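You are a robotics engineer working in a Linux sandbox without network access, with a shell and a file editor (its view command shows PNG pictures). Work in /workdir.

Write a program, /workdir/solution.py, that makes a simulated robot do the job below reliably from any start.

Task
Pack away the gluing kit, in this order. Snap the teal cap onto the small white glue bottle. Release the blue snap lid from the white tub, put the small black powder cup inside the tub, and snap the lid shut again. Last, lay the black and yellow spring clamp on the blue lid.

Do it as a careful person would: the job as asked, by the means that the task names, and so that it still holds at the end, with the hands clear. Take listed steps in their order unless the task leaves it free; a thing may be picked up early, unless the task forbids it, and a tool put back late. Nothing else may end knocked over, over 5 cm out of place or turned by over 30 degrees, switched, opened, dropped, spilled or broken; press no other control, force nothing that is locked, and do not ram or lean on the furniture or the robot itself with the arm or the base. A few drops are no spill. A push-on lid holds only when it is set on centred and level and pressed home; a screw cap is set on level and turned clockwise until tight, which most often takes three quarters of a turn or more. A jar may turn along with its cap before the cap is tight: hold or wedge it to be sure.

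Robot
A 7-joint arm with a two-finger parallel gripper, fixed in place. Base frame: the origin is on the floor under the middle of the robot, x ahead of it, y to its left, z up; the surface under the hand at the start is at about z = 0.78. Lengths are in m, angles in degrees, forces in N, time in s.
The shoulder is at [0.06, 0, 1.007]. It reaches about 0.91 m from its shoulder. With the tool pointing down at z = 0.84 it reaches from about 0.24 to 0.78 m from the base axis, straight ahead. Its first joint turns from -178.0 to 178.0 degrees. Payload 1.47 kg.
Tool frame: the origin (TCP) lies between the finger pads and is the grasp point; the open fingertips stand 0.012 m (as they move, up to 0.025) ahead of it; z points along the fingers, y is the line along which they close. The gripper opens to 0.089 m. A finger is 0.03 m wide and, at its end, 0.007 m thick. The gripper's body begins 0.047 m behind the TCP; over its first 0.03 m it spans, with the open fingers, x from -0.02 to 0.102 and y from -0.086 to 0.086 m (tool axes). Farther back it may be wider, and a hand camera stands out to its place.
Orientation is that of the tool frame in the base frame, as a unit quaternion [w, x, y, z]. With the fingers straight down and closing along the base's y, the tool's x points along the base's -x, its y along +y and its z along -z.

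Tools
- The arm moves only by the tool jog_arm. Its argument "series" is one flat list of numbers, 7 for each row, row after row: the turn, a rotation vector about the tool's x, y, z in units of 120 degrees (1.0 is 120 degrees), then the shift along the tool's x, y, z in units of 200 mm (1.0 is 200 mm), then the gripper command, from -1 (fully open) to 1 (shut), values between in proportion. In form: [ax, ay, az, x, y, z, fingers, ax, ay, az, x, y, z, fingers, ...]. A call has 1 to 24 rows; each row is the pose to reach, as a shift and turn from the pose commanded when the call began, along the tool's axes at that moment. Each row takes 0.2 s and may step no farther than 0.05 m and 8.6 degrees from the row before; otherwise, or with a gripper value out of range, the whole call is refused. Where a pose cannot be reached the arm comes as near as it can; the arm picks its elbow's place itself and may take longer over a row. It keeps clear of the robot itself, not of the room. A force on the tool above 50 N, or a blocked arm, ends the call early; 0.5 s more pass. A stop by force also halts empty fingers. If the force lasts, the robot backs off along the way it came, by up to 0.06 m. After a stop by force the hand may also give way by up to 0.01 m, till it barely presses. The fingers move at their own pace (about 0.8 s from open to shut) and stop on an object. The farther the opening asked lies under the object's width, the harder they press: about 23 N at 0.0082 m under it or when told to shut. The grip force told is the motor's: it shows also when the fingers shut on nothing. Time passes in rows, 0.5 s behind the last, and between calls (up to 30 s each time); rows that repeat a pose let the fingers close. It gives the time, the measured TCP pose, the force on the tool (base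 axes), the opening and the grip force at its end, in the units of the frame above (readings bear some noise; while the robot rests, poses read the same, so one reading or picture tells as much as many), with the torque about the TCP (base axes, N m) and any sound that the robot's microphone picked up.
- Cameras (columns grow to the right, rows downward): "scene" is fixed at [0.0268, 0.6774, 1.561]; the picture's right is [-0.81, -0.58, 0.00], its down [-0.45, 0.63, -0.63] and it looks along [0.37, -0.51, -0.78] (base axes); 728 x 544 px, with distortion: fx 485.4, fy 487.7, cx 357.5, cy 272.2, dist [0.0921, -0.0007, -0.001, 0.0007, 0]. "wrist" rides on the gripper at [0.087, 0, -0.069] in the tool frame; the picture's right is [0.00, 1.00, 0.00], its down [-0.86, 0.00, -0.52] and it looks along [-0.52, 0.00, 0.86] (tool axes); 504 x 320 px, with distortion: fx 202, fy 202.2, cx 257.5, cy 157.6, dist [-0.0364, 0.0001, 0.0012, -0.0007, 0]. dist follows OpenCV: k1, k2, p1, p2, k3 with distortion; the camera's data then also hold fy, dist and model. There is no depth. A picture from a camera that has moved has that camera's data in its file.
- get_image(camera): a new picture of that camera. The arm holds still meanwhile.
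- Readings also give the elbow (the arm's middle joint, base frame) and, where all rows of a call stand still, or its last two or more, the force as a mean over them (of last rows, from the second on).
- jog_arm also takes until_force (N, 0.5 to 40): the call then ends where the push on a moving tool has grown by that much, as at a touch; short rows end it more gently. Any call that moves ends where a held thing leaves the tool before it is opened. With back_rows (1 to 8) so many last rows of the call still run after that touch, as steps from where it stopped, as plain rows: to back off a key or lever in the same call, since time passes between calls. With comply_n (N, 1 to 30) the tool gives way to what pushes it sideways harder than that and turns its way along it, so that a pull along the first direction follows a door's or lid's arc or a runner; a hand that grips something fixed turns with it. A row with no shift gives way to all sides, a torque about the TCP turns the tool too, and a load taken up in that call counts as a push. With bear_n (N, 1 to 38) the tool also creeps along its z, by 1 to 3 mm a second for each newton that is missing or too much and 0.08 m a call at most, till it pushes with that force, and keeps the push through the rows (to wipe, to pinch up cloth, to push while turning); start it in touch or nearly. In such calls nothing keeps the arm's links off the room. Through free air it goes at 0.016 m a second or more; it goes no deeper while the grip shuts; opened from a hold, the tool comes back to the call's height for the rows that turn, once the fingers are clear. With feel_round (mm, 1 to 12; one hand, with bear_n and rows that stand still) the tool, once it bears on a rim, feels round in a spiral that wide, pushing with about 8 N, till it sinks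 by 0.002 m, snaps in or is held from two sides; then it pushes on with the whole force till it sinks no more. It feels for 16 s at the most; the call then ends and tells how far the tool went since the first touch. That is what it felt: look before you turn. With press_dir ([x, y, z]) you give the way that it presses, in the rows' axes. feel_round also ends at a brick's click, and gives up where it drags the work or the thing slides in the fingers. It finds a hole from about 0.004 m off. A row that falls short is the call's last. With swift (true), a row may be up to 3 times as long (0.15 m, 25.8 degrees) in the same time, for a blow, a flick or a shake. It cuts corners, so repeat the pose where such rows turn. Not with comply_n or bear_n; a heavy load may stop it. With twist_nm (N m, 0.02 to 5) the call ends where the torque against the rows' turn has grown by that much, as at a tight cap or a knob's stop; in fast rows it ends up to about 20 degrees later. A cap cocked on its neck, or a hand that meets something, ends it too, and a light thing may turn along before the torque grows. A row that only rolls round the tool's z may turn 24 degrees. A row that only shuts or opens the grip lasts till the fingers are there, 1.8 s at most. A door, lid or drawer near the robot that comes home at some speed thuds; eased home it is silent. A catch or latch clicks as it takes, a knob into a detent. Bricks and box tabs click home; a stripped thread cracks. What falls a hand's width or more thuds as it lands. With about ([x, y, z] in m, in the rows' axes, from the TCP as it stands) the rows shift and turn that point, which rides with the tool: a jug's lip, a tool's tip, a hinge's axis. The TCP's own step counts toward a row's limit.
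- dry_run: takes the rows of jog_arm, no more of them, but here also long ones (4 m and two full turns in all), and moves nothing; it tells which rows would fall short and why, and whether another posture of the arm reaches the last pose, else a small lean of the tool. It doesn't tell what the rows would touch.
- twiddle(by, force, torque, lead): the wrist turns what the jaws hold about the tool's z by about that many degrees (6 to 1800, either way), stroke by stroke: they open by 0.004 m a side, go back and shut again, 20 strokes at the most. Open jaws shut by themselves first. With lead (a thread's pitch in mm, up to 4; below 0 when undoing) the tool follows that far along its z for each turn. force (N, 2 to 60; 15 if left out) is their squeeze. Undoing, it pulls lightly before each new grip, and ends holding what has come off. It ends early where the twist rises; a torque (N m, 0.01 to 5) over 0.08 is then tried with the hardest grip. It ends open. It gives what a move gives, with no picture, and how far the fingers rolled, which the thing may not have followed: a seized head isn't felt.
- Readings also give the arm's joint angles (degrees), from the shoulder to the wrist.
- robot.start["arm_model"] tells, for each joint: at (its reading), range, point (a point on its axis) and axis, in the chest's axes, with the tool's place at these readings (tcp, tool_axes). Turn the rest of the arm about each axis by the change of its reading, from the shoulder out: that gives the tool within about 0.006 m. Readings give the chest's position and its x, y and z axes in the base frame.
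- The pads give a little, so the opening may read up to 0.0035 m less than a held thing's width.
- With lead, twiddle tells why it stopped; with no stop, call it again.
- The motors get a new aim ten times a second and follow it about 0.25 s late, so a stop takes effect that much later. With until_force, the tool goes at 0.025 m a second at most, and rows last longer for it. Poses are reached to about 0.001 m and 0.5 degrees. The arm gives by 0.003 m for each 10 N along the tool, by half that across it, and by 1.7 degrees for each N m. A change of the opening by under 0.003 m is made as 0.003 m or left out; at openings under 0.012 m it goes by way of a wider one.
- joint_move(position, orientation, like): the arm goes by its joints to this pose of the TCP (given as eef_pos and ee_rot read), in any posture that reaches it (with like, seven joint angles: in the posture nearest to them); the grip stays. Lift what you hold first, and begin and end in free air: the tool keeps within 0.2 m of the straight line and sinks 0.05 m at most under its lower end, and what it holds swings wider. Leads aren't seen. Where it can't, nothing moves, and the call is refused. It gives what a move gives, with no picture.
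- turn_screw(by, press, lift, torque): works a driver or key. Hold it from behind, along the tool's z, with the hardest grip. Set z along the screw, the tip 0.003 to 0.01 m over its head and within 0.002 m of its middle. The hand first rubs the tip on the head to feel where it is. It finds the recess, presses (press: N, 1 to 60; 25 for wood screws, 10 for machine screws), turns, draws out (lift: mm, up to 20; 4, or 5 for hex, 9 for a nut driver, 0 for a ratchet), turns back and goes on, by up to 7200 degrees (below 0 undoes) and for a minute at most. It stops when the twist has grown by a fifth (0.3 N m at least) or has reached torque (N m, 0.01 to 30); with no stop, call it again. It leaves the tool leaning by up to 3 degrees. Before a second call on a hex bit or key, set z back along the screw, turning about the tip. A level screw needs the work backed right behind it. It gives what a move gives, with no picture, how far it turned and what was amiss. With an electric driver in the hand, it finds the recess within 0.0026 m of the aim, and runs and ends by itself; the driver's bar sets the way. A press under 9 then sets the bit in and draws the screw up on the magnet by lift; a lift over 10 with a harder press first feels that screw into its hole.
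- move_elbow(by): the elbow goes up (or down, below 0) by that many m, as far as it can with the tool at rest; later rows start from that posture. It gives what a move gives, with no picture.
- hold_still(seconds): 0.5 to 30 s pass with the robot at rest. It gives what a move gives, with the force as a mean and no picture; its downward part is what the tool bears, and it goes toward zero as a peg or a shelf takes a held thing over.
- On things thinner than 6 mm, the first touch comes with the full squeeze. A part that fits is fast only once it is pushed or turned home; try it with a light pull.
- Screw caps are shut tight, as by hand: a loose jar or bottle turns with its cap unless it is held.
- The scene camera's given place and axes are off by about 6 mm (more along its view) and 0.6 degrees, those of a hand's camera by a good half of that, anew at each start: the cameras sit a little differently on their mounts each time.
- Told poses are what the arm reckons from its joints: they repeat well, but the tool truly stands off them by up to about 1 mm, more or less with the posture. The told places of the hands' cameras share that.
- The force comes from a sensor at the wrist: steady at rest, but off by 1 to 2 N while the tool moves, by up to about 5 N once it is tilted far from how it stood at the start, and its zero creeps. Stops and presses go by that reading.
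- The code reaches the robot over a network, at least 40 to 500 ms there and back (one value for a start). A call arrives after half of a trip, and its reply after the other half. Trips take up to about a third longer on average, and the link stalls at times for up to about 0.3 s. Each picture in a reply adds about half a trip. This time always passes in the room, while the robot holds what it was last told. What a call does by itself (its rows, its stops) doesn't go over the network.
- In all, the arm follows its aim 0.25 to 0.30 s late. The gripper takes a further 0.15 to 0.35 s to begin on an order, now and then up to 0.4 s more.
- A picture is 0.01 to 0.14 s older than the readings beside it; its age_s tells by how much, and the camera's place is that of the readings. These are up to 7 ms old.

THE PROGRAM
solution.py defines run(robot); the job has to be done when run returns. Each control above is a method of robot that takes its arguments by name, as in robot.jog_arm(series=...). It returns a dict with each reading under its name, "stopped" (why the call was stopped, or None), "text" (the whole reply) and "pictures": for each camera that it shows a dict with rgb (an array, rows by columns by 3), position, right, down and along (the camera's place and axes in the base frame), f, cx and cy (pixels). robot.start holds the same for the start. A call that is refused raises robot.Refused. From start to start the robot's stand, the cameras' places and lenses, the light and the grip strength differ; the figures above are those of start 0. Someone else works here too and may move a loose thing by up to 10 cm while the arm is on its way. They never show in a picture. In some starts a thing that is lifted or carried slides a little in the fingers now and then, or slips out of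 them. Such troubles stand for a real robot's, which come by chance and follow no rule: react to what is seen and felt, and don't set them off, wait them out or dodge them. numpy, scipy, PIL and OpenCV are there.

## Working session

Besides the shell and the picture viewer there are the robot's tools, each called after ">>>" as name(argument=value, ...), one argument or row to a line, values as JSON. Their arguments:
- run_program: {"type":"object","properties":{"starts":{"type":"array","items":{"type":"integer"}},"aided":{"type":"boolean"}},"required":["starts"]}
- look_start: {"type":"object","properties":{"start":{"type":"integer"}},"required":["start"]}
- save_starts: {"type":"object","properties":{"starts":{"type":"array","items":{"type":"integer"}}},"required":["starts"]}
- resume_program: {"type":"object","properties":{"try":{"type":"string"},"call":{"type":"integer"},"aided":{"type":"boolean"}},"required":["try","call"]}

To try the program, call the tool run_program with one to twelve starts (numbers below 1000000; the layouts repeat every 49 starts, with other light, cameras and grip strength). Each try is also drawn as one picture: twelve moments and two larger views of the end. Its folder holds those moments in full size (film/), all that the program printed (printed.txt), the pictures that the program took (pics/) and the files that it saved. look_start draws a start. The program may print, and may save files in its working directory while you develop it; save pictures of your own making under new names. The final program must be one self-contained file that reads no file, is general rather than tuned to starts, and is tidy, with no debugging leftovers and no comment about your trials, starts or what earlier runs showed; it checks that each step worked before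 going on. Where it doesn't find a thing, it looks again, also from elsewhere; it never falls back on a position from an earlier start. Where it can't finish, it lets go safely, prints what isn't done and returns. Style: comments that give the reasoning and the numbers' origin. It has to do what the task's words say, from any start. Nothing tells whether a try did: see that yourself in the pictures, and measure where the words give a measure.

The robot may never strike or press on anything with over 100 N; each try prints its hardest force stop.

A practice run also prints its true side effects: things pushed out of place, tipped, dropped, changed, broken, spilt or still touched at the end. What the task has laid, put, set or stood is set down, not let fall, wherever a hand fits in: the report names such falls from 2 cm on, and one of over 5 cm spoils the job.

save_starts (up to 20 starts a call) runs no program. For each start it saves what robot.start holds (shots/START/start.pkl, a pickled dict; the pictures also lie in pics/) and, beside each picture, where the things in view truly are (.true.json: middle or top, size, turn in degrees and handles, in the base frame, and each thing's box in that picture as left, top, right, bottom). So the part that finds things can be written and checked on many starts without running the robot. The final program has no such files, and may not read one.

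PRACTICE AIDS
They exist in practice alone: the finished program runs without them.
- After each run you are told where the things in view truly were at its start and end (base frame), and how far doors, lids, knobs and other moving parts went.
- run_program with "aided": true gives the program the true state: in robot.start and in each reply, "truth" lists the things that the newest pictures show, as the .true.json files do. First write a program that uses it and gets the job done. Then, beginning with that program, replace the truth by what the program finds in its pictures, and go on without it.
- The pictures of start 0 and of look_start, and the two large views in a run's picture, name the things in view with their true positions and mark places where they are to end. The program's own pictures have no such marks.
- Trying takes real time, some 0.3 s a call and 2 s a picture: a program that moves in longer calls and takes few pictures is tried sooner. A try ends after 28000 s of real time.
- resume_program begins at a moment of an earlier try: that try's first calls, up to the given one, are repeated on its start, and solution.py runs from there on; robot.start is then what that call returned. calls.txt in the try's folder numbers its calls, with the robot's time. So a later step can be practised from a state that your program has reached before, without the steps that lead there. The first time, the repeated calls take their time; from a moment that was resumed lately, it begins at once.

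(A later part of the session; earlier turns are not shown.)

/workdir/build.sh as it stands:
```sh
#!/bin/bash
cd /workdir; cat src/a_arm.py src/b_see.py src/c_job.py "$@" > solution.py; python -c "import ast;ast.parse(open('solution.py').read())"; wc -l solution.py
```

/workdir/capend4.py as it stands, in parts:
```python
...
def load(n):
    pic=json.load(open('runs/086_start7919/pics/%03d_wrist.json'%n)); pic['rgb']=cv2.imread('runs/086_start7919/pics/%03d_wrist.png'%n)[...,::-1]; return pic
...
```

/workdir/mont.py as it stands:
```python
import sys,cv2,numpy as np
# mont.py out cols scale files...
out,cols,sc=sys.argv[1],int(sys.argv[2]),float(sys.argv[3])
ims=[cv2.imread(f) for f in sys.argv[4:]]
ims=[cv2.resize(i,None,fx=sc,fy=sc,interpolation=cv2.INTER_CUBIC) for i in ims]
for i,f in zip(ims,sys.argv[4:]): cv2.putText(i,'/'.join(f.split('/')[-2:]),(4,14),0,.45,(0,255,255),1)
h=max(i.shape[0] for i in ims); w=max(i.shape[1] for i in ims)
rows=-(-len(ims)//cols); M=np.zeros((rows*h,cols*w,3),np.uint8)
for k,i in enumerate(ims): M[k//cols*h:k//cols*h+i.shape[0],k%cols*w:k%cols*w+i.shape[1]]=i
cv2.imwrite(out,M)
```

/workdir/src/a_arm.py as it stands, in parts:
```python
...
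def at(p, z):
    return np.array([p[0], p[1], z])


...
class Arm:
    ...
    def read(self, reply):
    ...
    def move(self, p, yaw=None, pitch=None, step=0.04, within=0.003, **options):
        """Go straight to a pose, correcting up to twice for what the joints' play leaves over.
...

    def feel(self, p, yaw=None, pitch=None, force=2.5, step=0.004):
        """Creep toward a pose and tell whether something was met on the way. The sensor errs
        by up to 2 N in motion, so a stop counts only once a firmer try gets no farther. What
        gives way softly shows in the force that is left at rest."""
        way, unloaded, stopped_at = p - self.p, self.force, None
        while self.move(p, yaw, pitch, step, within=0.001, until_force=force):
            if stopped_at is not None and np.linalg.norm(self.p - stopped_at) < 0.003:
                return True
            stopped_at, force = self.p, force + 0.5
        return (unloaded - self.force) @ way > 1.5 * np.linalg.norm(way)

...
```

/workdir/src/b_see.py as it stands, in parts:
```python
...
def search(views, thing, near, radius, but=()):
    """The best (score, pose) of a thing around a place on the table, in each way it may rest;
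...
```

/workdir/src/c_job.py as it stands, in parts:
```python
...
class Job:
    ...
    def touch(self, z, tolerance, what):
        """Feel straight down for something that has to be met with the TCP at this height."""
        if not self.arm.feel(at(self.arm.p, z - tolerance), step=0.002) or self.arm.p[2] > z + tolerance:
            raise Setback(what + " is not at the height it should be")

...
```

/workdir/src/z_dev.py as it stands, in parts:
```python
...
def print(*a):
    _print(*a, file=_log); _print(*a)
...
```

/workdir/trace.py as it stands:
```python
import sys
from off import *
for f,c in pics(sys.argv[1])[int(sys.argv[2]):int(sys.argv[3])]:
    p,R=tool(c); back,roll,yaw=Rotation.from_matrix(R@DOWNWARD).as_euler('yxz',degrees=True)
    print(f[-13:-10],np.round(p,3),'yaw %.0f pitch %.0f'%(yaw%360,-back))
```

```bash
cd /workdir && python - <<'E'
import glob,re,collections
pat=collections.defaultdict(list)
for d in sorted(glob.glob('runs/*_start*')):
    if int(d[5:8])<58: continue
    try: L=open(d+'/log.txt').read().splitlines(); C=open(d+'/calls.log').read().splitlines()
    except: continue
    calls={int(c.split()[0][1:]):c for c in C if c.startswith('#')}
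    prev=None
    for l in L:
        m=re.search(r'#(\d+) touch (.*) off (\S+)',l)
        if m and prev is not None:
            n=int(m[1]); seq=[]; base=None
            for k in range(prev-3,n+1):
                c=calls.get(k,''); g=re.search(r"jog_arm (\d+) (\{.*\}) \[(.*?)\] F \[(.*?)\]",c)
                if not g: continue
                if k<=prev: base=float(g[4].split(',')[2])
                else: seq.append((float(g[3].split(',')[2]),float(g[4].split(',')[2]),'stopped' in c))
            if base is None or not seq: continue
            key=(m[2],''.join('S' if s[2] else 'n' for s in seq))
            pat[key].append((d[5:],[(round(s[1]-base,1),round((s[0]-seq[-1][0])*1e3+float(m[3]),1)) for s in seq]))
        m=re.search(r'#(\d+) (approach|parking_stance)',l)
        if m: prev=int(m[1]) if m[2]=='approach' else None
for k,v in sorted(pat.items()):
    print(k,len(v))
    if k[1] not in('SS',):
        for x in v[:6]: print('     ',x)
E
```

```text
('the blue lid', 'SS') 72
('the powder cup', 'SS') 58
('the powder cup', 'Snn') 10
      ('058_start44', [(1.6, -0.4), (4.4, -2.3), (4.0, -3.7)])
      ('058_start49', [(1.8, -0.9), (4.3, -1.8), (5.5, -4.1)])
      ('061_start45', [(1.5, -1.1), (4.0, -1.7), (5.2, -4.1)])
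      ('061_start54', [(1.6, -1.2), (3.6, -1.9), (4.5, -3.3)])
      ('061_start56', [(1.5, -0.3), (4.2, -1.9), (5.4, -3.4)])
      ('062_start80', [(2.2, -1.4), (3.9, -1.8), (4.9, -4.0)])
('the spring clamp', 'SS') 45
('the spring clamp', 'SSS') 1
      ('062_start78', [(1.1, -3.5), (0.9, -6.5), (1.3, -6.5)])
('the teal cap', 'SS') 38
('the top of the blue lid', 'SS') 140
('the top of the teal cap', 'SS') 31
('the top of the teal cap', 'SnS') 4
      ('070_start100', [(0.3, -0.9), (2.7, -1.0), (0.6, -0.9)])
      ('070_start98', [(0.3, -0.5), (2.7, -0.6), (1.0, -0.5)])
      ('078_start108', [(0.5, -0.4), (2.6, -0.5), (0.4, -0.4)])
      ('101_start357911', [(0.4, -0.6), (2.9, -0.7), (1.1, -0.5)])
('the top of the teal cap', 'SnnS') 1
      ('104_start151', [(0.4, -0.6), (2.7, -0.8), (5.0, -0.8), (0.6, -0.7)])
('the top of the teal cap', 'Snnn') 2
      ('062_start72', [(0.1, -1.1), (2.7, -1.2), (5.1, -1.3), (6.8, -1.4)])
      ('102_start140', [(0.7, -0.7), (3.0, -0.8), (5.4, -1.0), (8.0, -1.0)])
```

```bash
cd /workdir && python - <<'E'
import re
def sub(f,a,b):
    s=open(f).read(); assert s.count(a)==1,(f,a); open(f,'w').write(s.replace(a,b))
sub('src/a_arm.py','def feel(self, p, yaw=None, pitch=None, force=2.5, step=0.004):','def feel(self, p, yaw=None, pitch=None, force=2.5, step=0.004, within=0.001):')
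sub('src/a_arm.py','while self.move(p, yaw, pitch, step, within=0.001, until_force=force):','while self.move(p, yaw, pitch, step, within, until_force=force):')
sub('src/c_job.py','''        """Feel straight down for something that has to be met with the TCP at this height."""
        if not self.arm.feel(at(self.arm.p, z - tolerance), step=0.002) or self.arm.p[2] > z + tolerance:
''','''        """Feel straight down for something that has to be met with the TCP at this height. Ending
        short isn't corrected for: that would only push on, and slide a held thing up the fingers."""
        met = self.arm.feel(at(self.arm.p, z - tolerance), step=0.002, within=2 * tolerance)
        if not met or self.arm.p[2] > z + tolerance:
''')
E
./build.sh; diff solution_103.py solution.py; awk 'length>120' solution.py | wc -l; cp solution.py solution_105.py; cp -r src src_bak_105
```

```text
1316 solution.py
233c233
<     def feel(self, p, yaw=None, pitch=None, force=2.5, step=0.004):
---
>     def feel(self, p, yaw=None, pitch=None, force=2.5, step=0.004, within=0.001):
238c238
<         while self.move(p, yaw, pitch, step, within=0.001, until_force=force):
---
>         while self.move(p, yaw, pitch, step, within, until_force=force):
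915,916c915,918
<         """Feel straight down for something that has to be met with the TCP at this height."""
<         if not self.arm.feel(at(self.arm.p, z - tolerance), step=0.002) or self.arm.p[2] > z + tolerance:
---
>         """Feel straight down for something that has to be met with the TCP at this height. Ending
>         short isn't corrected for: that would only push on, and slide a held thing up the fingers."""
>         met = self.arm.feel(at(self.arm.p, z - tolerance), step=0.002, within=2 * tolerance)
>         if not met or self.arm.p[2] > z + tolerance:
0
```

>>> run_program(
  starts=[152,153,154,155,156,157,158,159,160,161,162,163],
)

```text
start 152: the program ran to its end; ended at 540 s after 313 calls; force stops 0; side effects: none; picture: runs/105_start152/film.png
truly, at the start (base frame, m): instant glue bottle middle [0.714, 0.135, 0.823], turned -45.0 degrees; soda tub middle [0.474, 0.262, 0.815], turned -45.0 degrees; small powder cup middle [0.58, 0.368, 0.796], turned -45.0 degrees; spring clamp middle [0.32, 0.531, 0.792], turned -45.0 degrees; tub lid middle [0.474, 0.262, 0.848], turned -45.0 degrees; glue cap middle [0.643, 0.064, 0.794], turned -45.0 degrees
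truly, at the end (base frame, m): instant glue bottle middle [0.715, 0.135, 0.823], turned -45.0 degrees; soda tub middle [0.472, 0.258, 0.815], turned -44.0 degrees; spring clamp middle [0.482, 0.238, 0.865], turned -157.0 degrees; tub lid middle [0.472, 0.258, 0.848], turned 1.0 degrees; glue cap middle [0.715, 0.135, 0.86], turned -22.0 degrees; pipe lamp body middle [0.529, 0.543, 0.836], turned -69.0 degrees; teaspoon middle [0.81, 0.223, 0.787], turned 37.0 degrees
Setback: the blue lid is not at the height it should be
The gluing kit is packed away.

start 153: the program ran to its end; ended at 385 s after 256 calls; force stops 0; side effects: none; picture: runs/105_start153/film.png
truly, at the start (base frame, m): instant glue bottle middle [0.679, 0.029, 0.823], turned -45.0 degrees; soda tub middle [0.438, 0.156, 0.815], turned -45.0 degrees; small powder cup middle [0.544, 0.262, 0.796], turned -45.0 degrees; spring clamp middle [0.285, 0.425, 0.792], turned -45.0 degrees; tub lid middle [0.438, 0.156, 0.848], turned -45.0 degrees; glue cap middle [0.608, -0.042, 0.794], turned -45.0 degrees
truly, at the end (base frame, m): instant glue bottle middle [0.679, 0.027, 0.823], turned -45.0 degrees; soda tub middle [0.433, 0.155, 0.815], turned -45.0 degrees; spring clamp middle [0.44, 0.136, 0.865], turned -158.0 degrees; tub lid middle [0.433, 0.155, 0.848], turned -45.0 degrees; glue cap middle [0.679, 0.027, 0.86], turned -45.0 degrees; pipe lamp body middle [0.494, 0.437, 0.836], turned -69.0 degrees
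The gluing kit is packed away.

start 154: the program ran to its end; ended at 367 s after 255 calls; force stops 0; side effects: none; picture: runs/105_start154/film.png
truly, at the start (base frame, m): instant glue bottle middle [0.643, 0.064, 0.823], turned -45.0 degrees; soda tub middle [0.403, 0.191, 0.815], turned -45.0 degrees; small powder cup middle [0.509, 0.297, 0.796], turned -45.0 degrees; spring clamp middle [0.25, 0.46, 0.792], turned -45.0 degrees; tub lid middle [0.403, 0.191, 0.848], turned -45.0 degrees; glue cap middle [0.573, -0.007, 0.794], turned -45.0 degrees; teaspoon middle [0.739, 0.152, 0.787], turned 37.0 degrees
truly, at the end (base frame, m): instant glue bottle middle [0.644, 0.065, 0.823], turned -45.0 degrees; soda tub middle [0.398, 0.19, 0.815], turned -44.0 degrees; spring clamp middle [0.407, 0.169, 0.865], turned -157.0 degrees; tub lid middle [0.398, 0.19, 0.848], turned -88.0 degrees; glue cap middle [0.644, 0.065, 0.86], turned -45.0 degrees; pipe lamp body middle [0.458, 0.473, 0.836], turned -69.0 degrees; teaspoon middle [0.739, 0.152, 0.787], turned 37.0 degrees
truly, parts that move: test lamp switch turns from -12 (shut) to 12 (open) degrees: -12 at the start, -12 to -12 on the way, -12 at the end
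The gluing kit is packed away.

start 155: the program ran to its end; ended at 430 s after 252 calls; force stops 0; side effects: none; picture: runs/105_start155/film.png
truly, at the start (base frame, m): instant glue bottle middle [0.643, 0.135, 0.823], turned -45.0 degrees; soda tub middle [0.403, 0.262, 0.815], turned -45.0 degrees; small powder cup middle [0.509, 0.368, 0.796], turned -45.0 degrees; spring clamp middle [0.25, 0.531, 0.792], turned -45.0 degrees; tub lid middle [0.403, 0.262, 0.848], turned -45.0 degrees; glue cap middle [0.573, 0.064, 0.794], turned -45.0 degrees; pipe lamp body middle [0.458, 0.543, 0.836], turned -69.0 degrees
truly, at the end (base frame, m): instant glue bottle middle [0.644, 0.135, 0.823], turned -45.0 degrees; soda tub middle [0.4, 0.26, 0.815], turned -44.0 degrees; spring clamp middle [0.415, 0.242, 0.865], turned -135.0 degrees; tub lid middle [0.4, 0.26, 0.848], turned -88.0 degrees; pipe lamp body middle [0.458, 0.543, 0.836], turned -69.0 degrees; glue cap middle [0.644, 0.135, 0.86], turned -19.0 degrees
The gluing kit is packed away.

start 156: the program ran to its end; ended at 446 s after 272 calls; force stops 0; side effects: none; picture: runs/105_start156/film.png
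truly, at the start (base frame, m): instant glue bottle middle [0.679, 0.099, 0.823], turned -45.0 degrees; soda tub middle [0.438, 0.226, 0.815], turned -45.0 degrees; small powder cup middle [0.544, 0.333, 0.796], turned -45.0 degrees; spring clamp middle [0.285, 0.495, 0.792], turned -45.0 degrees; tub lid middle [0.438, 0.226, 0.848], turned -45.0 degrees; glue cap middle [0.608, 0.029, 0.794], turned -45.0 degrees
truly, at the end (base frame, m): instant glue bottle middle [0.678, 0.099, 0.823], turned -45.0 degrees; soda tub middle [0.434, 0.226, 0.815], turned -44.0 degrees; spring clamp middle [0.444, 0.206, 0.865], turned -157.0 degrees; tub lid middle [0.434, 0.226, 0.848], turned -40.0 degrees; glue cap middle [0.678, 0.099, 0.86], turned -53.0 degrees; pipe lamp body middle [0.494, 0.508, 0.836], turned -69.0 degrees; teaspoon middle [0.774, 0.188, 0.787], turned 37.0 degrees
truly, parts that move: kitchen scale tare button slides from 0 (shut) to 2 (open) mm: -0 at the start, -0 to -0 on the way, -0 at the end
The gluing kit is packed away.

start 157: the program ran to its end; ended at 465 s after 274 calls; force stops 0; side effects: none; picture: runs/105_start157/film.png
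truly, at the start (base frame, m): instant glue bottle middle [0.714, 0.135, 0.823], turned -45.0 degrees; soda tub middle [0.474, 0.262, 0.815], turned -45.0 degrees; small powder cup middle [0.58, 0.368, 0.796], turned -45.0 degrees; spring clamp middle [0.32, 0.531, 0.792], turned -45.0 degrees; tub lid middle [0.474, 0.262, 0.848], turned -45.0 degrees; glue cap middle [0.643, 0.064, 0.794], turned -45.0 degrees
truly, at the end (base frame, m): instant glue bottle middle [0.714, 0.135, 0.823], turned -45.0 degrees; soda tub middle [0.469, 0.261, 0.815], turned -44.0 degrees; spring clamp middle [0.477, 0.241, 0.865], turned -158.0 degrees; tub lid middle [0.469, 0.261, 0.848], turned -86.0 degrees; glue cap middle [0.714, 0.135, 0.86], turned -23.0 degrees; pipe lamp body middle [0.529, 0.543, 0.836], turned -69.0 degrees; teaspoon middle [0.81, 0.223, 0.787], turned 37.0 degrees
truly, parts that move: kitchen scale tare button slides from 0 (shut) to 2 (open) mm: -0 at the start, -0 to -0 on the way, -0 at the end
The gluing kit is packed away.

start 158: the program ran to its end; ended at 399 s after 270 calls; force stops 0; side effects: none; picture: runs/105_start158/film.png
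truly, at the start (base frame, m): instant glue bottle middle [0.679, 0.029, 0.823], turned -45.0 degrees; soda tub middle [0.438, 0.156, 0.815], turned -45.0 degrees; small powder cup middle [0.544, 0.262, 0.796], turned -45.0 degrees; spring clamp middle [0.285, 0.425, 0.792], turned -45.0 degrees; tub lid middle [0.438, 0.156, 0.848], turned -45.0 degrees; glue cap middle [0.608, -0.042, 0.794], turned -45.0 degrees
truly, at the end (base frame, m): instant glue bottle middle [0.679, 0.028, 0.823], turned -45.0 degrees; soda tub middle [0.435, 0.154, 0.815], turned -45.0 degrees; spring clamp middle [0.446, 0.136, 0.865], turned -157.0 degrees; tub lid middle [0.435, 0.154, 0.848], turned -68.0 degrees; glue cap middle [0.679, 0.028, 0.86], turned -44.0 degrees; pipe lamp body middle [0.494, 0.437, 0.836], turned -69.0 degrees; teaspoon middle [0.774, 0.117, 0.787], turned 37.0 degrees
truly, parts that move: kitchen scale tare button slides from 0 (shut) to 2 (open) mm: -0 at the start, -0 to -0 on the way, -0 at the end
The gluing kit is packed away.

start 159: the program ran to its end; ended at 467 s after 279 calls; force stops 0; side effects: none; picture: runs/105_start159/film.png
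truly, at the start (base frame, m): instant glue bottle middle [0.643, 0.064, 0.823], turned -45.0 degrees; soda tub middle [0.403, 0.191, 0.815], turned -45.0 degrees; small powder cup middle [0.509, 0.297, 0.796], turned -45.0 degrees; spring clamp middle [0.25, 0.46, 0.792], turned -45.0 degrees; tub lid middle [0.403, 0.191, 0.848], turned -45.0 degrees; pipe lamp body middle [0.458, 0.473, 0.836], turned -69.0 degrees
truly, at the end (base frame, m): instant glue bottle middle [0.644, 0.063, 0.823], turned -45.0 degrees; soda tub middle [0.397, 0.192, 0.815], turned -46.0 degrees; spring clamp middle [0.419, 0.189, 0.865], turned -112.0 degrees; tub lid middle [0.397, 0.192, 0.848], turned -113.0 degrees; pipe lamp body middle [0.458, 0.473, 0.836], turned -69.0 degrees; glue cap middle [0.644, 0.063, 0.86], turned -46.0 degrees
Setback: the held thing slipped out of the fingers
The gluing kit is packed away.

start 160: the program ran to its end; ended at 373 s after 253 calls; force stops 0; side effects: none; picture: runs/105_start160/film.png
truly, at the start (base frame, m): instant glue bottle middle [0.643, 0.135, 0.823], turned -45.0 degrees; soda tub middle [0.403, 0.262, 0.815], turned -45.0 degrees; small powder cup middle [0.509, 0.368, 0.796], turned -45.0 degrees; spring clamp middle [0.25, 0.531, 0.792], turned -45.0 degrees; tub lid middle [0.403, 0.262, 0.848], turned -45.0 degrees; pipe lamp body middle [0.458, 0.543, 0.836], turned -69.0 degrees
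truly, at the end (base frame, m): instant glue bottle middle [0.645, 0.134, 0.823], turned -45.0 degrees; soda tub middle [0.4, 0.259, 0.815], turned -45.0 degrees; spring clamp middle [0.418, 0.246, 0.865], turned -135.0 degrees; tub lid middle [0.4, 0.259, 0.848], turned -1.0 degrees; pipe lamp body middle [0.458, 0.543, 0.836], turned -69.0 degrees; glue cap middle [0.645, 0.134, 0.86], turned -23.0 degrees
truly, parts that move: kitchen scale tare button slides from 0 (shut) to 2 (open) mm: -0 at the start, -0 to -0 on the way, -0 at the end
The gluing kit is packed away.

start 161: the program ran to its end; ended at 465 s after 253 calls; force stops 0; side effects: none; picture: runs/105_start161/film.png
truly, at the start (base frame, m): instant glue bottle middle [0.679, 0.099, 0.823], turned -45.0 degrees; soda tub middle [0.438, 0.226, 0.815], turned -45.0 degrees; small powder cup middle [0.544, 0.333, 0.796], turned -45.0 degrees; spring clamp middle [0.285, 0.495, 0.792], turned -45.0 degrees; tub lid middle [0.438, 0.226, 0.848], turned -45.0 degrees; pipe lamp body middle [0.494, 0.508, 0.836], turned -69.0 degrees
truly, at the end (base frame, m): instant glue bottle middle [0.679, 0.101, 0.823], turned -45.0 degrees; soda tub middle [0.433, 0.227, 0.815], turned -46.0 degrees; spring clamp middle [0.442, 0.207, 0.865], turned -157.0 degrees; tub lid middle [0.433, 0.227, 0.848], turned -3.0 degrees; glue cap middle [0.679, 0.101, 0.86], turned -13.0 degrees; pipe lamp body middle [0.494, 0.508, 0.836], turned -69.0 degrees; teaspoon middle [0.774, 0.188, 0.787], turned 37.0 degrees
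truly, parts that move: test lamp switch turns from -12 (shut) to 12 (open) degrees: -12 at the start, -12 to -12 on the way, -12 at the end
The gluing kit is packed away.

start 162: the program ran to its end; ended at 406 s after 257 calls; force stops 0; side effects: none; picture: runs/105_start162/film.png
truly, at the start (base frame, m): instant glue bottle middle [0.714, 0.135, 0.823], turned -45.0 degrees; soda tub middle [0.474, 0.262, 0.815], turned -45.0 degrees; small powder cup middle [0.58, 0.368, 0.796], turned -45.0 degrees; spring clamp middle [0.32, 0.531, 0.792], turned -45.0 degrees; tub lid middle [0.474, 0.262, 0.848], turned -45.0 degrees; glue cap middle [0.643, 0.064, 0.794], turned -45.0 degrees
truly, at the end (base frame, m): instant glue bottle middle [0.715, 0.136, 0.823], turned -45.0 degrees; soda tub middle [0.47, 0.264, 0.815], turned -45.0 degrees; spring clamp middle [0.483, 0.247, 0.865], turned -157.0 degrees; tub lid middle [0.47, 0.264, 0.848], turned -90.0 degrees; glue cap middle [0.715, 0.136, 0.86], turned -22.0 degrees; pipe lamp body middle [0.529, 0.543, 0.836], turned -69.0 degrees; teaspoon middle [0.81, 0.223, 0.787], turned 37.0 degrees
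truly, parts that move: test lamp switch turns from -12 (shut) to 12 (open) degrees: -12 at the start, -12 to -12 on the way, -12 at the end
The gluing kit is packed away.

start 163: the program ran to its end; ended at 415 s after 258 calls; force stops 0; side effects: none; picture: runs/105_start163/film.png
truly, at the start (base frame, m): instant glue bottle middle [0.679, 0.029, 0.823], turned -45.0 degrees; soda tub middle [0.438, 0.156, 0.815], turned -45.0 degrees; small powder cup middle [0.544, 0.262, 0.796], turned -45.0 degrees; spring clamp middle [0.285, 0.425, 0.792], turned -45.0 degrees; tub lid middle [0.438, 0.156, 0.848], turned -45.0 degrees; glue cap middle [0.608, -0.042, 0.794], turned -45.0 degrees; pipe lamp body middle [0.494, 0.437, 0.836], turned -69.0 degrees
truly, at the end (base frame, m): instant glue bottle middle [0.679, 0.028, 0.823], turned -45.0 degrees; soda tub middle [0.434, 0.154, 0.815], turned -46.0 degrees; spring clamp middle [0.444, 0.133, 0.865], turned -157.0 degrees; tub lid middle [0.434, 0.154, 0.848], turned -91.0 degrees; pipe lamp body middle [0.494, 0.437, 0.836], turned -69.0 degrees; glue cap middle [0.679, 0.028, 0.86], turned -45.0 degrees
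truly, parts that move: test lamp switch turns from -12 (shut) to 12 (open) degrees: -12 at the start, -12 to -12 on the way, -12 at the end
The gluing kit is packed away.
```

```bash
cd /workdir && python cupshots.py 105 && python - <<'E'
import cv2,numpy as np
im=cv2.imread('/tmp/cups.png'); cv2.imwrite('/tmp/cups.png',(255*(im/255)**0.7).astype(np.uint8))
E
for s in 152 159; do echo == $s; python trace.py runs/105_start$s 16 200; done
```

```text
== 152
062 [0.599 0.099 0.94 ] yaw 187 pitch 0
064 [0.608 0.02  0.941] yaw 186 pitch 0
069 [0.644 0.064 0.857] yaw 180 pitch -0
076 [0.644 0.064 0.916] yaw 180 pitch 0
082 [0.714 0.134 0.913] yaw 202 pitch 0
093 [0.666 0.165 0.941] yaw 192 pitch -0
095 [0.683 0.088 0.941] yaw 192 pitch 0
101 [0.714 0.134 0.916] yaw 203 pitch 0
115 [0.462 0.206 0.941] yaw 212 pitch 0
117 [0.419 0.274 0.942] yaw 212 pitch 0
122 [0.494 0.175 0.824] yaw 282 pitch -78
141 [0.462 0.206 0.941] yaw 212 pitch 0
143 [0.42  0.274 0.941] yaw 212 pitch 0
148 [0.512 0.279 0.897] yaw 202 pitch 0
155 [0.497 0.273 0.857] yaw 203 pitch 0
158 [0.497 0.273 0.891] yaw 203 pitch 0
172 [0.463 0.209 0.941] yaw 212 pitch 0
174 [0.42  0.275 0.942] yaw 212 pitch -0
177 [0.524 0.378 0.942] yaw 215 pitch -0
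179 [0.57  0.312 0.941] yaw 215 pitch 0
183 [0.58  0.368 0.871] yaw 225 pitch 0
190 [0.58  0.368 0.908] yaw 225 pitch 0
193 [0.474 0.262 0.908] yaw 203 pitch -0
203 [0.419 0.275 0.94 ] yaw 212 pitch 0
205 [0.462 0.208 0.94 ] yaw 212 pitch -0
207 [0.547 0.281 0.941] yaw 206 pitch 0
209 [0.582 0.21  0.941] yaw 206 pitch -0
214 [0.637 0.279 0.835] yaw 202 pitch 0
221 [0.621 0.273 0.796] yaw 202 pitch 0
223 [0.62  0.273 0.891] yaw 202 pitch -0
227 [0.503 0.275 0.878] yaw 202 pitch 8
250 [0.58  0.21  0.941] yaw 206 pitch -0
252 [0.544 0.282 0.942] yaw 206 pitch 0
254 [0.545 0.283 0.941] yaw 206 pitch -0
256 [0.581 0.21  0.941] yaw 206 pitch 0
261 [0.599 0.265 0.83 ] yaw 248 pitch -0
267 [0.58  0.21  0.941] yaw 206 pitch -0
269 [0.544 0.283 0.941] yaw 206 pitch -0
274 [0.637 0.249 0.835] yaw 158 pitch -0
280 [0.62  0.255 0.795] yaw 157 pitch 0
282 [0.619 0.256 0.891] yaw 157 pitch 0
285 [0.518 0.195 0.915] yaw 213 pitch -0
287 [0.433 0.33  0.916] yaw 212 pitch 0
292 [0.485 0.289 0.877] yaw 248 pitch 7
307 [0.417 0.271 0.941] yaw 212 pitch 0
309 [0.46  0.203 0.941] yaw 212 pitch 0
313 [0.473 0.257 0.895] yaw 247 pitch 0
325 [0.324 0.462 0.941] yaw 245 pitch -0
327 [0.253 0.497 0.941] yaw 244 pitch 0
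331 [0.32  0.501 0.857] yaw 315 pitch -0
338 [0.319 0.501 0.905] yaw 315 pitch -0
342 [0.455 0.25  0.901] yaw 202 pitch -1
351 [0.419 0.271 0.941] yaw 212 pitch 0
353 [0.461 0.203 0.941] yaw 212 pitch 0
== 159
063 [0.533 0.035 0.942] yaw 179 pitch 0
065 [ 0.531 -0.044  0.941] yaw 179 pitch -0
071 [ 0.571 -0.005  0.856] yaw 180 pitch 0
078 [ 0.573 -0.006  0.916] yaw 180 pitch 0
084 [0.642 0.064 0.913] yaw 180 pitch -0
095 [0.608 0.02  0.941] yaw 186 pitch -0
097 [0.599 0.099 0.941] yaw 187 pitch 1
102 [0.643 0.064 0.916] yaw 180 pitch 0
115 [0.387 0.137 0.941] yaw 209 pitch -0
117 [0.349 0.207 0.941] yaw 209 pitch 0
122 [0.418 0.104 0.824] yaw 279 pitch -78
142 [0.388 0.138 0.941] yaw 209 pitch 0
144 [0.348 0.207 0.941] yaw 209 pitch 0
149 [0.44  0.209 0.896] yaw 202 pitch 0
155 [0.424 0.203 0.857] yaw 202 pitch 0
158 [0.424 0.202 0.89 ] yaw 203 pitch 0
172 [0.347 0.209 0.941] yaw 209 pitch 0
174 [0.386 0.139 0.941] yaw 210 pitch 0
177 [0.497 0.243 0.94 ] yaw 214 pitch 0
179 [0.453 0.309 0.941] yaw 213 pitch 0
183 [0.507 0.298 0.871] yaw 203 pitch 0
190 [0.508 0.297 0.908] yaw 203 pitch 0
193 [0.401 0.192 0.909] yaw 203 pitch 0
203 [0.386 0.139 0.941] yaw 209 pitch 0
205 [0.347 0.209 0.941] yaw 209 pitch 0
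207 [0.36  0.254 0.941] yaw 226 pitch 0
209 [0.303 0.31  0.942] yaw 226 pitch 0
214 [0.331 0.338 0.835] yaw 315 pitch 0
223 [0.343 0.328 0.795] yaw 315 pitch 0
225 [0.343 0.326 0.891] yaw 315 pitch 0
229 [0.428 0.204 0.878] yaw 203 pitch 8
244 [0.381 0.138 0.941] yaw 210 pitch -0
246 [0.341 0.208 0.941] yaw 210 pitch -0
252 [0.396 0.193 0.894] yaw 202 pitch 0
264 [0.257 0.393 0.94 ] yaw 249 pitch 0
266 [0.183 0.422 0.94 ] yaw 249 pitch 0
270 [0.249 0.431 0.856] yaw 315 pitch 0
279 [0.255 0.393 0.941] yaw 249 pitch 0
281 [0.181 0.422 0.941] yaw 249 pitch 0
283 [0.207 0.409 0.941] yaw 245 pitch 0
285 [0.28  0.375 0.942] yaw 245 pitch 0
290 [0.277 0.416 0.856] yaw 322 pitch -0
296 [0.277 0.416 0.906] yaw 322 pitch 0
299 [0.355 0.262 0.916] yaw 210 pitch 0
301 [0.435 0.123 0.916] yaw 210 pitch 0
306 [0.389 0.174 0.9  ] yaw 248 pitch -0
315 [0.381 0.138 0.941] yaw 210 pitch 0
317 [0.342 0.208 0.941] yaw 210 pitch 0
```

View /tmp/cups.png

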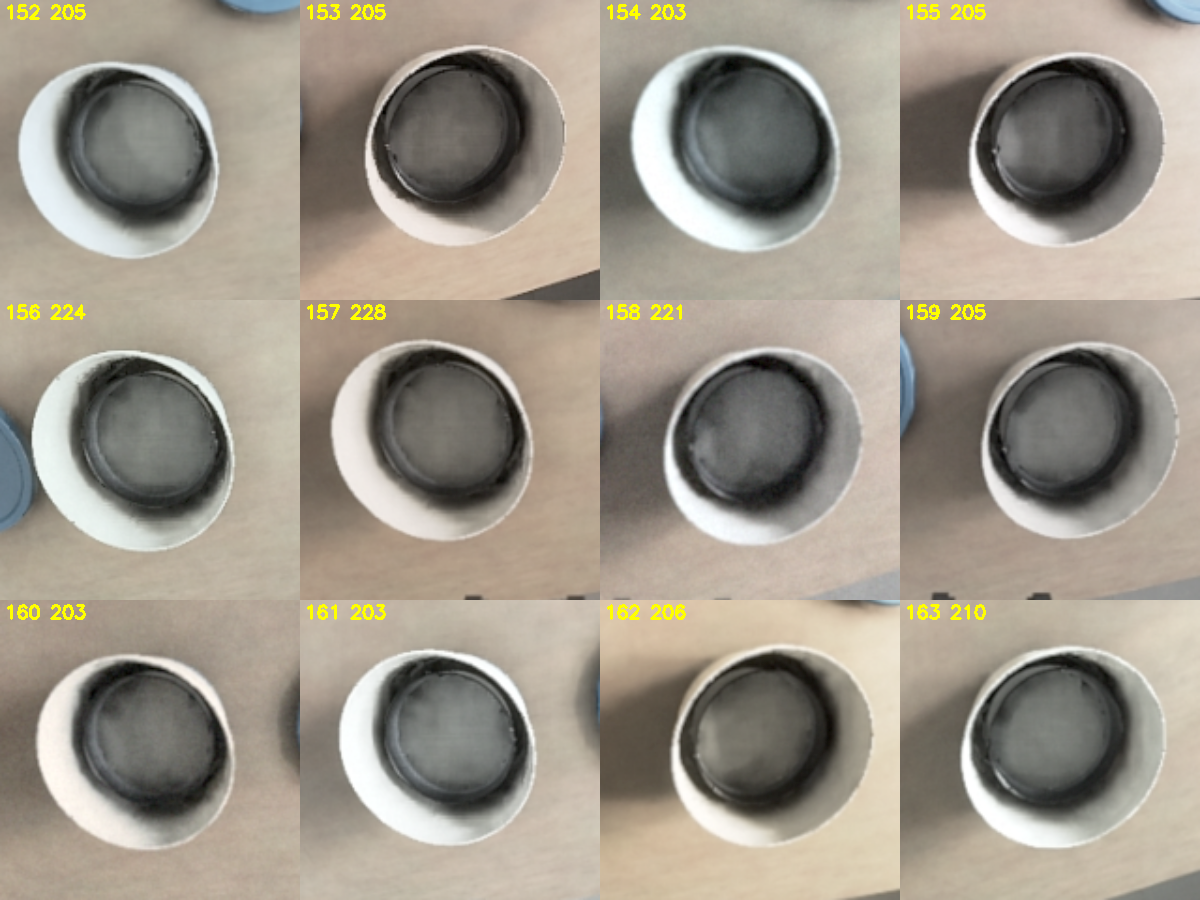

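```bash
cd /workdir && python - <<'E'
import glob
for s in ('152','153'):
    d='runs/105_start'+s
    L=open(d+'/calls.txt').read().splitlines()
    pics=[f for f in sorted(glob.glob(d+'/pics/*_wrist.png'))]
    gi=[i for i,l in enumerate(L) if 'get_image' in l]
    # pictures: 000 is the start's; the first get_image is the scene's
    m={int(f[-13:-10]):i for f,i in zip(pics[1:],gi[1:])}
    import json
    for n,i in m.items():
        c=json.load(open('%s/pics/%03d_wrist.json'%(d,n)))
        if 205<n<300 and 0.93<c['position'][2]<0.945 and c['along'][2]>-0.83 and c['along'][2]<-0.7:
            print(s,'pic',n); print('\n'.join(L[i:i+16]))
E
python mont.py /tmp/m.png 2 1.2 runs/105_start152/pics/{223,227,250,292}_wrist.png
```

```text
152 pic 227
194 343.3 s get_image
195 344.8 s jog_arm
196 346.7 s jog_arm
197 348.1 s jog_arm
198 350.1 s jog_arm
199 351.4 s jog_arm
200 352.6 s jog_arm
201 354.0 s jog_arm
202 355.4 s jog_arm
203 355.7 s dry_run
204 358.0 s jog_arm
205 361.8 s jog_arm
206 364.5 s jog_arm
207 365.8 s jog_arm
208 367.5 s jog_arm
209 368.9 s jog_arm
152 pic 292
254 443.2 s get_image
255 444.7 s jog_arm
256 446.5 s jog_arm
257 448.0 s jog_arm
258 449.5 s jog_arm
259 451.1 s jog_arm
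260 452.5 s jog_arm
261 454.1 s jog_arm
262 455.6 s jog_arm
263 457.0 s jog_arm
264 459.1 s jog_arm
265 460.5 s jog_arm
266 462.0 s jog_arm
267 464.1 s jog_arm
268 464.4 s get_image
269 466.2 s jog_arm
153 pic 228
196 303.1 s get_image
197 304.2 s jog_arm
198 305.8 s jog_arm
199 307.1 s jog_arm
200 308.3 s jog_arm
201 309.7 s jog_arm
202 310.9 s jog_arm
203 312.3 s jog_arm
204 313.5 s jog_arm
205 314.7 s jog_arm
206 316.6 s jog_arm
207 317.8 s jog_arm
208 319.0 s jog_arm
209 320.6 s jog_arm
210 320.6 s get_image
211 322.1 s jog_arm
```

View /tmp/m.png

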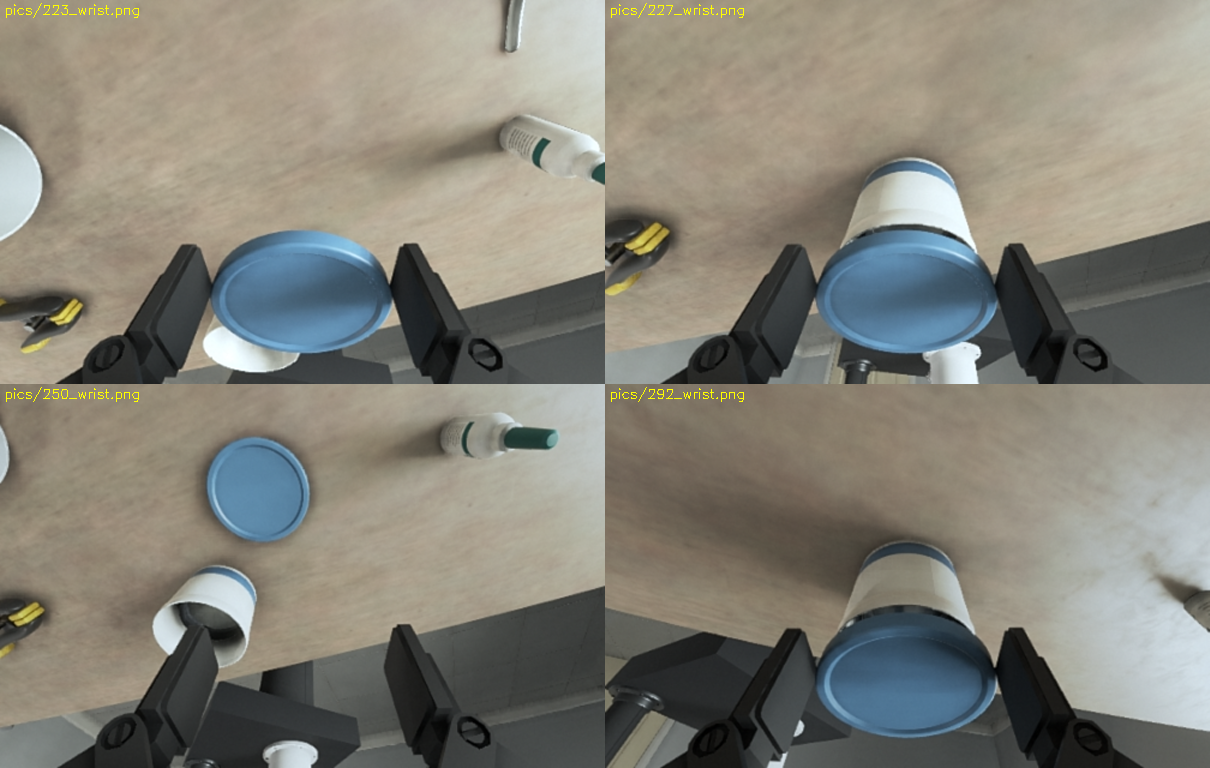

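```bash
cd /workdir && cat > solution.py <<'E'
def run(robot):
    s = robot.start
    print(s["eef_pos"], s["wrist_force"], s["grip_width"], s.get("stopped"))
E
```

```text
(no output)
```

>>> resume_program(
  try="105_start152",
  call=201,
)

```text
start 152: the program ran to its end; ended at 354 s after 0 calls; force stops 0; side effects: soda tub/cap is still touched; picture: runs/106_start152/film.png
truly, at the start (base frame, m): instant glue bottle middle [0.714, 0.135, 0.823], turned -45.0 degrees; soda tub middle [0.474, 0.262, 0.815], turned -45.0 degrees; small powder cup middle [0.58, 0.368, 0.796], turned -45.0 degrees; spring clamp middle [0.32, 0.531, 0.792], turned -45.0 degrees; tub lid middle [0.474, 0.262, 0.848], turned -45.0 degrees; glue cap middle [0.643, 0.064, 0.794], turned -45.0 degrees
truly, at the end (base frame, m): instant glue bottle middle [0.715, 0.135, 0.823], turned -45.0 degrees; soda tub middle [0.473, 0.263, 0.815], turned -45.0 degrees; spring clamp middle [0.32, 0.531, 0.792], turned -45.0 degrees; tub lid middle [0.47, 0.262, 0.853], turned -89.0 degrees; glue cap middle [0.715, 0.135, 0.86], turned -22.0 degrees; pipe lamp body middle [0.529, 0.543, 0.836], turned -69.0 degrees; teaspoon middle [0.81, 0.223, 0.787], turned 37.0 degrees; eraser middle [0.919, 0.34, 0.786], turned 25.0 degrees
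[0.4927, 0.2714, 0.8634] [-0.7, 0.1, 0.9] 0.0884 stopped in row 3: the force on the tool changed by as much as was asked; the commanded pose now lies on the row's line, as far along as the tool got
```

```bash
cd /workdir && ./build.sh && cmp solution.py solution_105.py && echo restored
```

```text
1316 solution.py
restored
```

```bash
cd /workdir && cmp solution.py runs/105_start163/solution.py && echo "identical to the tested version"; grep -n -i -E "open\(|truth|imwrite|pickle|json|sleep|debug|TODO|start [0-9]|trial" solution.py; grep -n "print(" solution.py; python -m pyflakes solution.py 2>/dev/null; python -c "import solution; print('imports', callable(solution.run))"
```

```text
identical to the tested version
1297:                print("Setback:", setback)
1316:    print("Not done: " + "; ".join(what for _, what in steps) if steps else "The gluing kit is packed away.")
imports True
```

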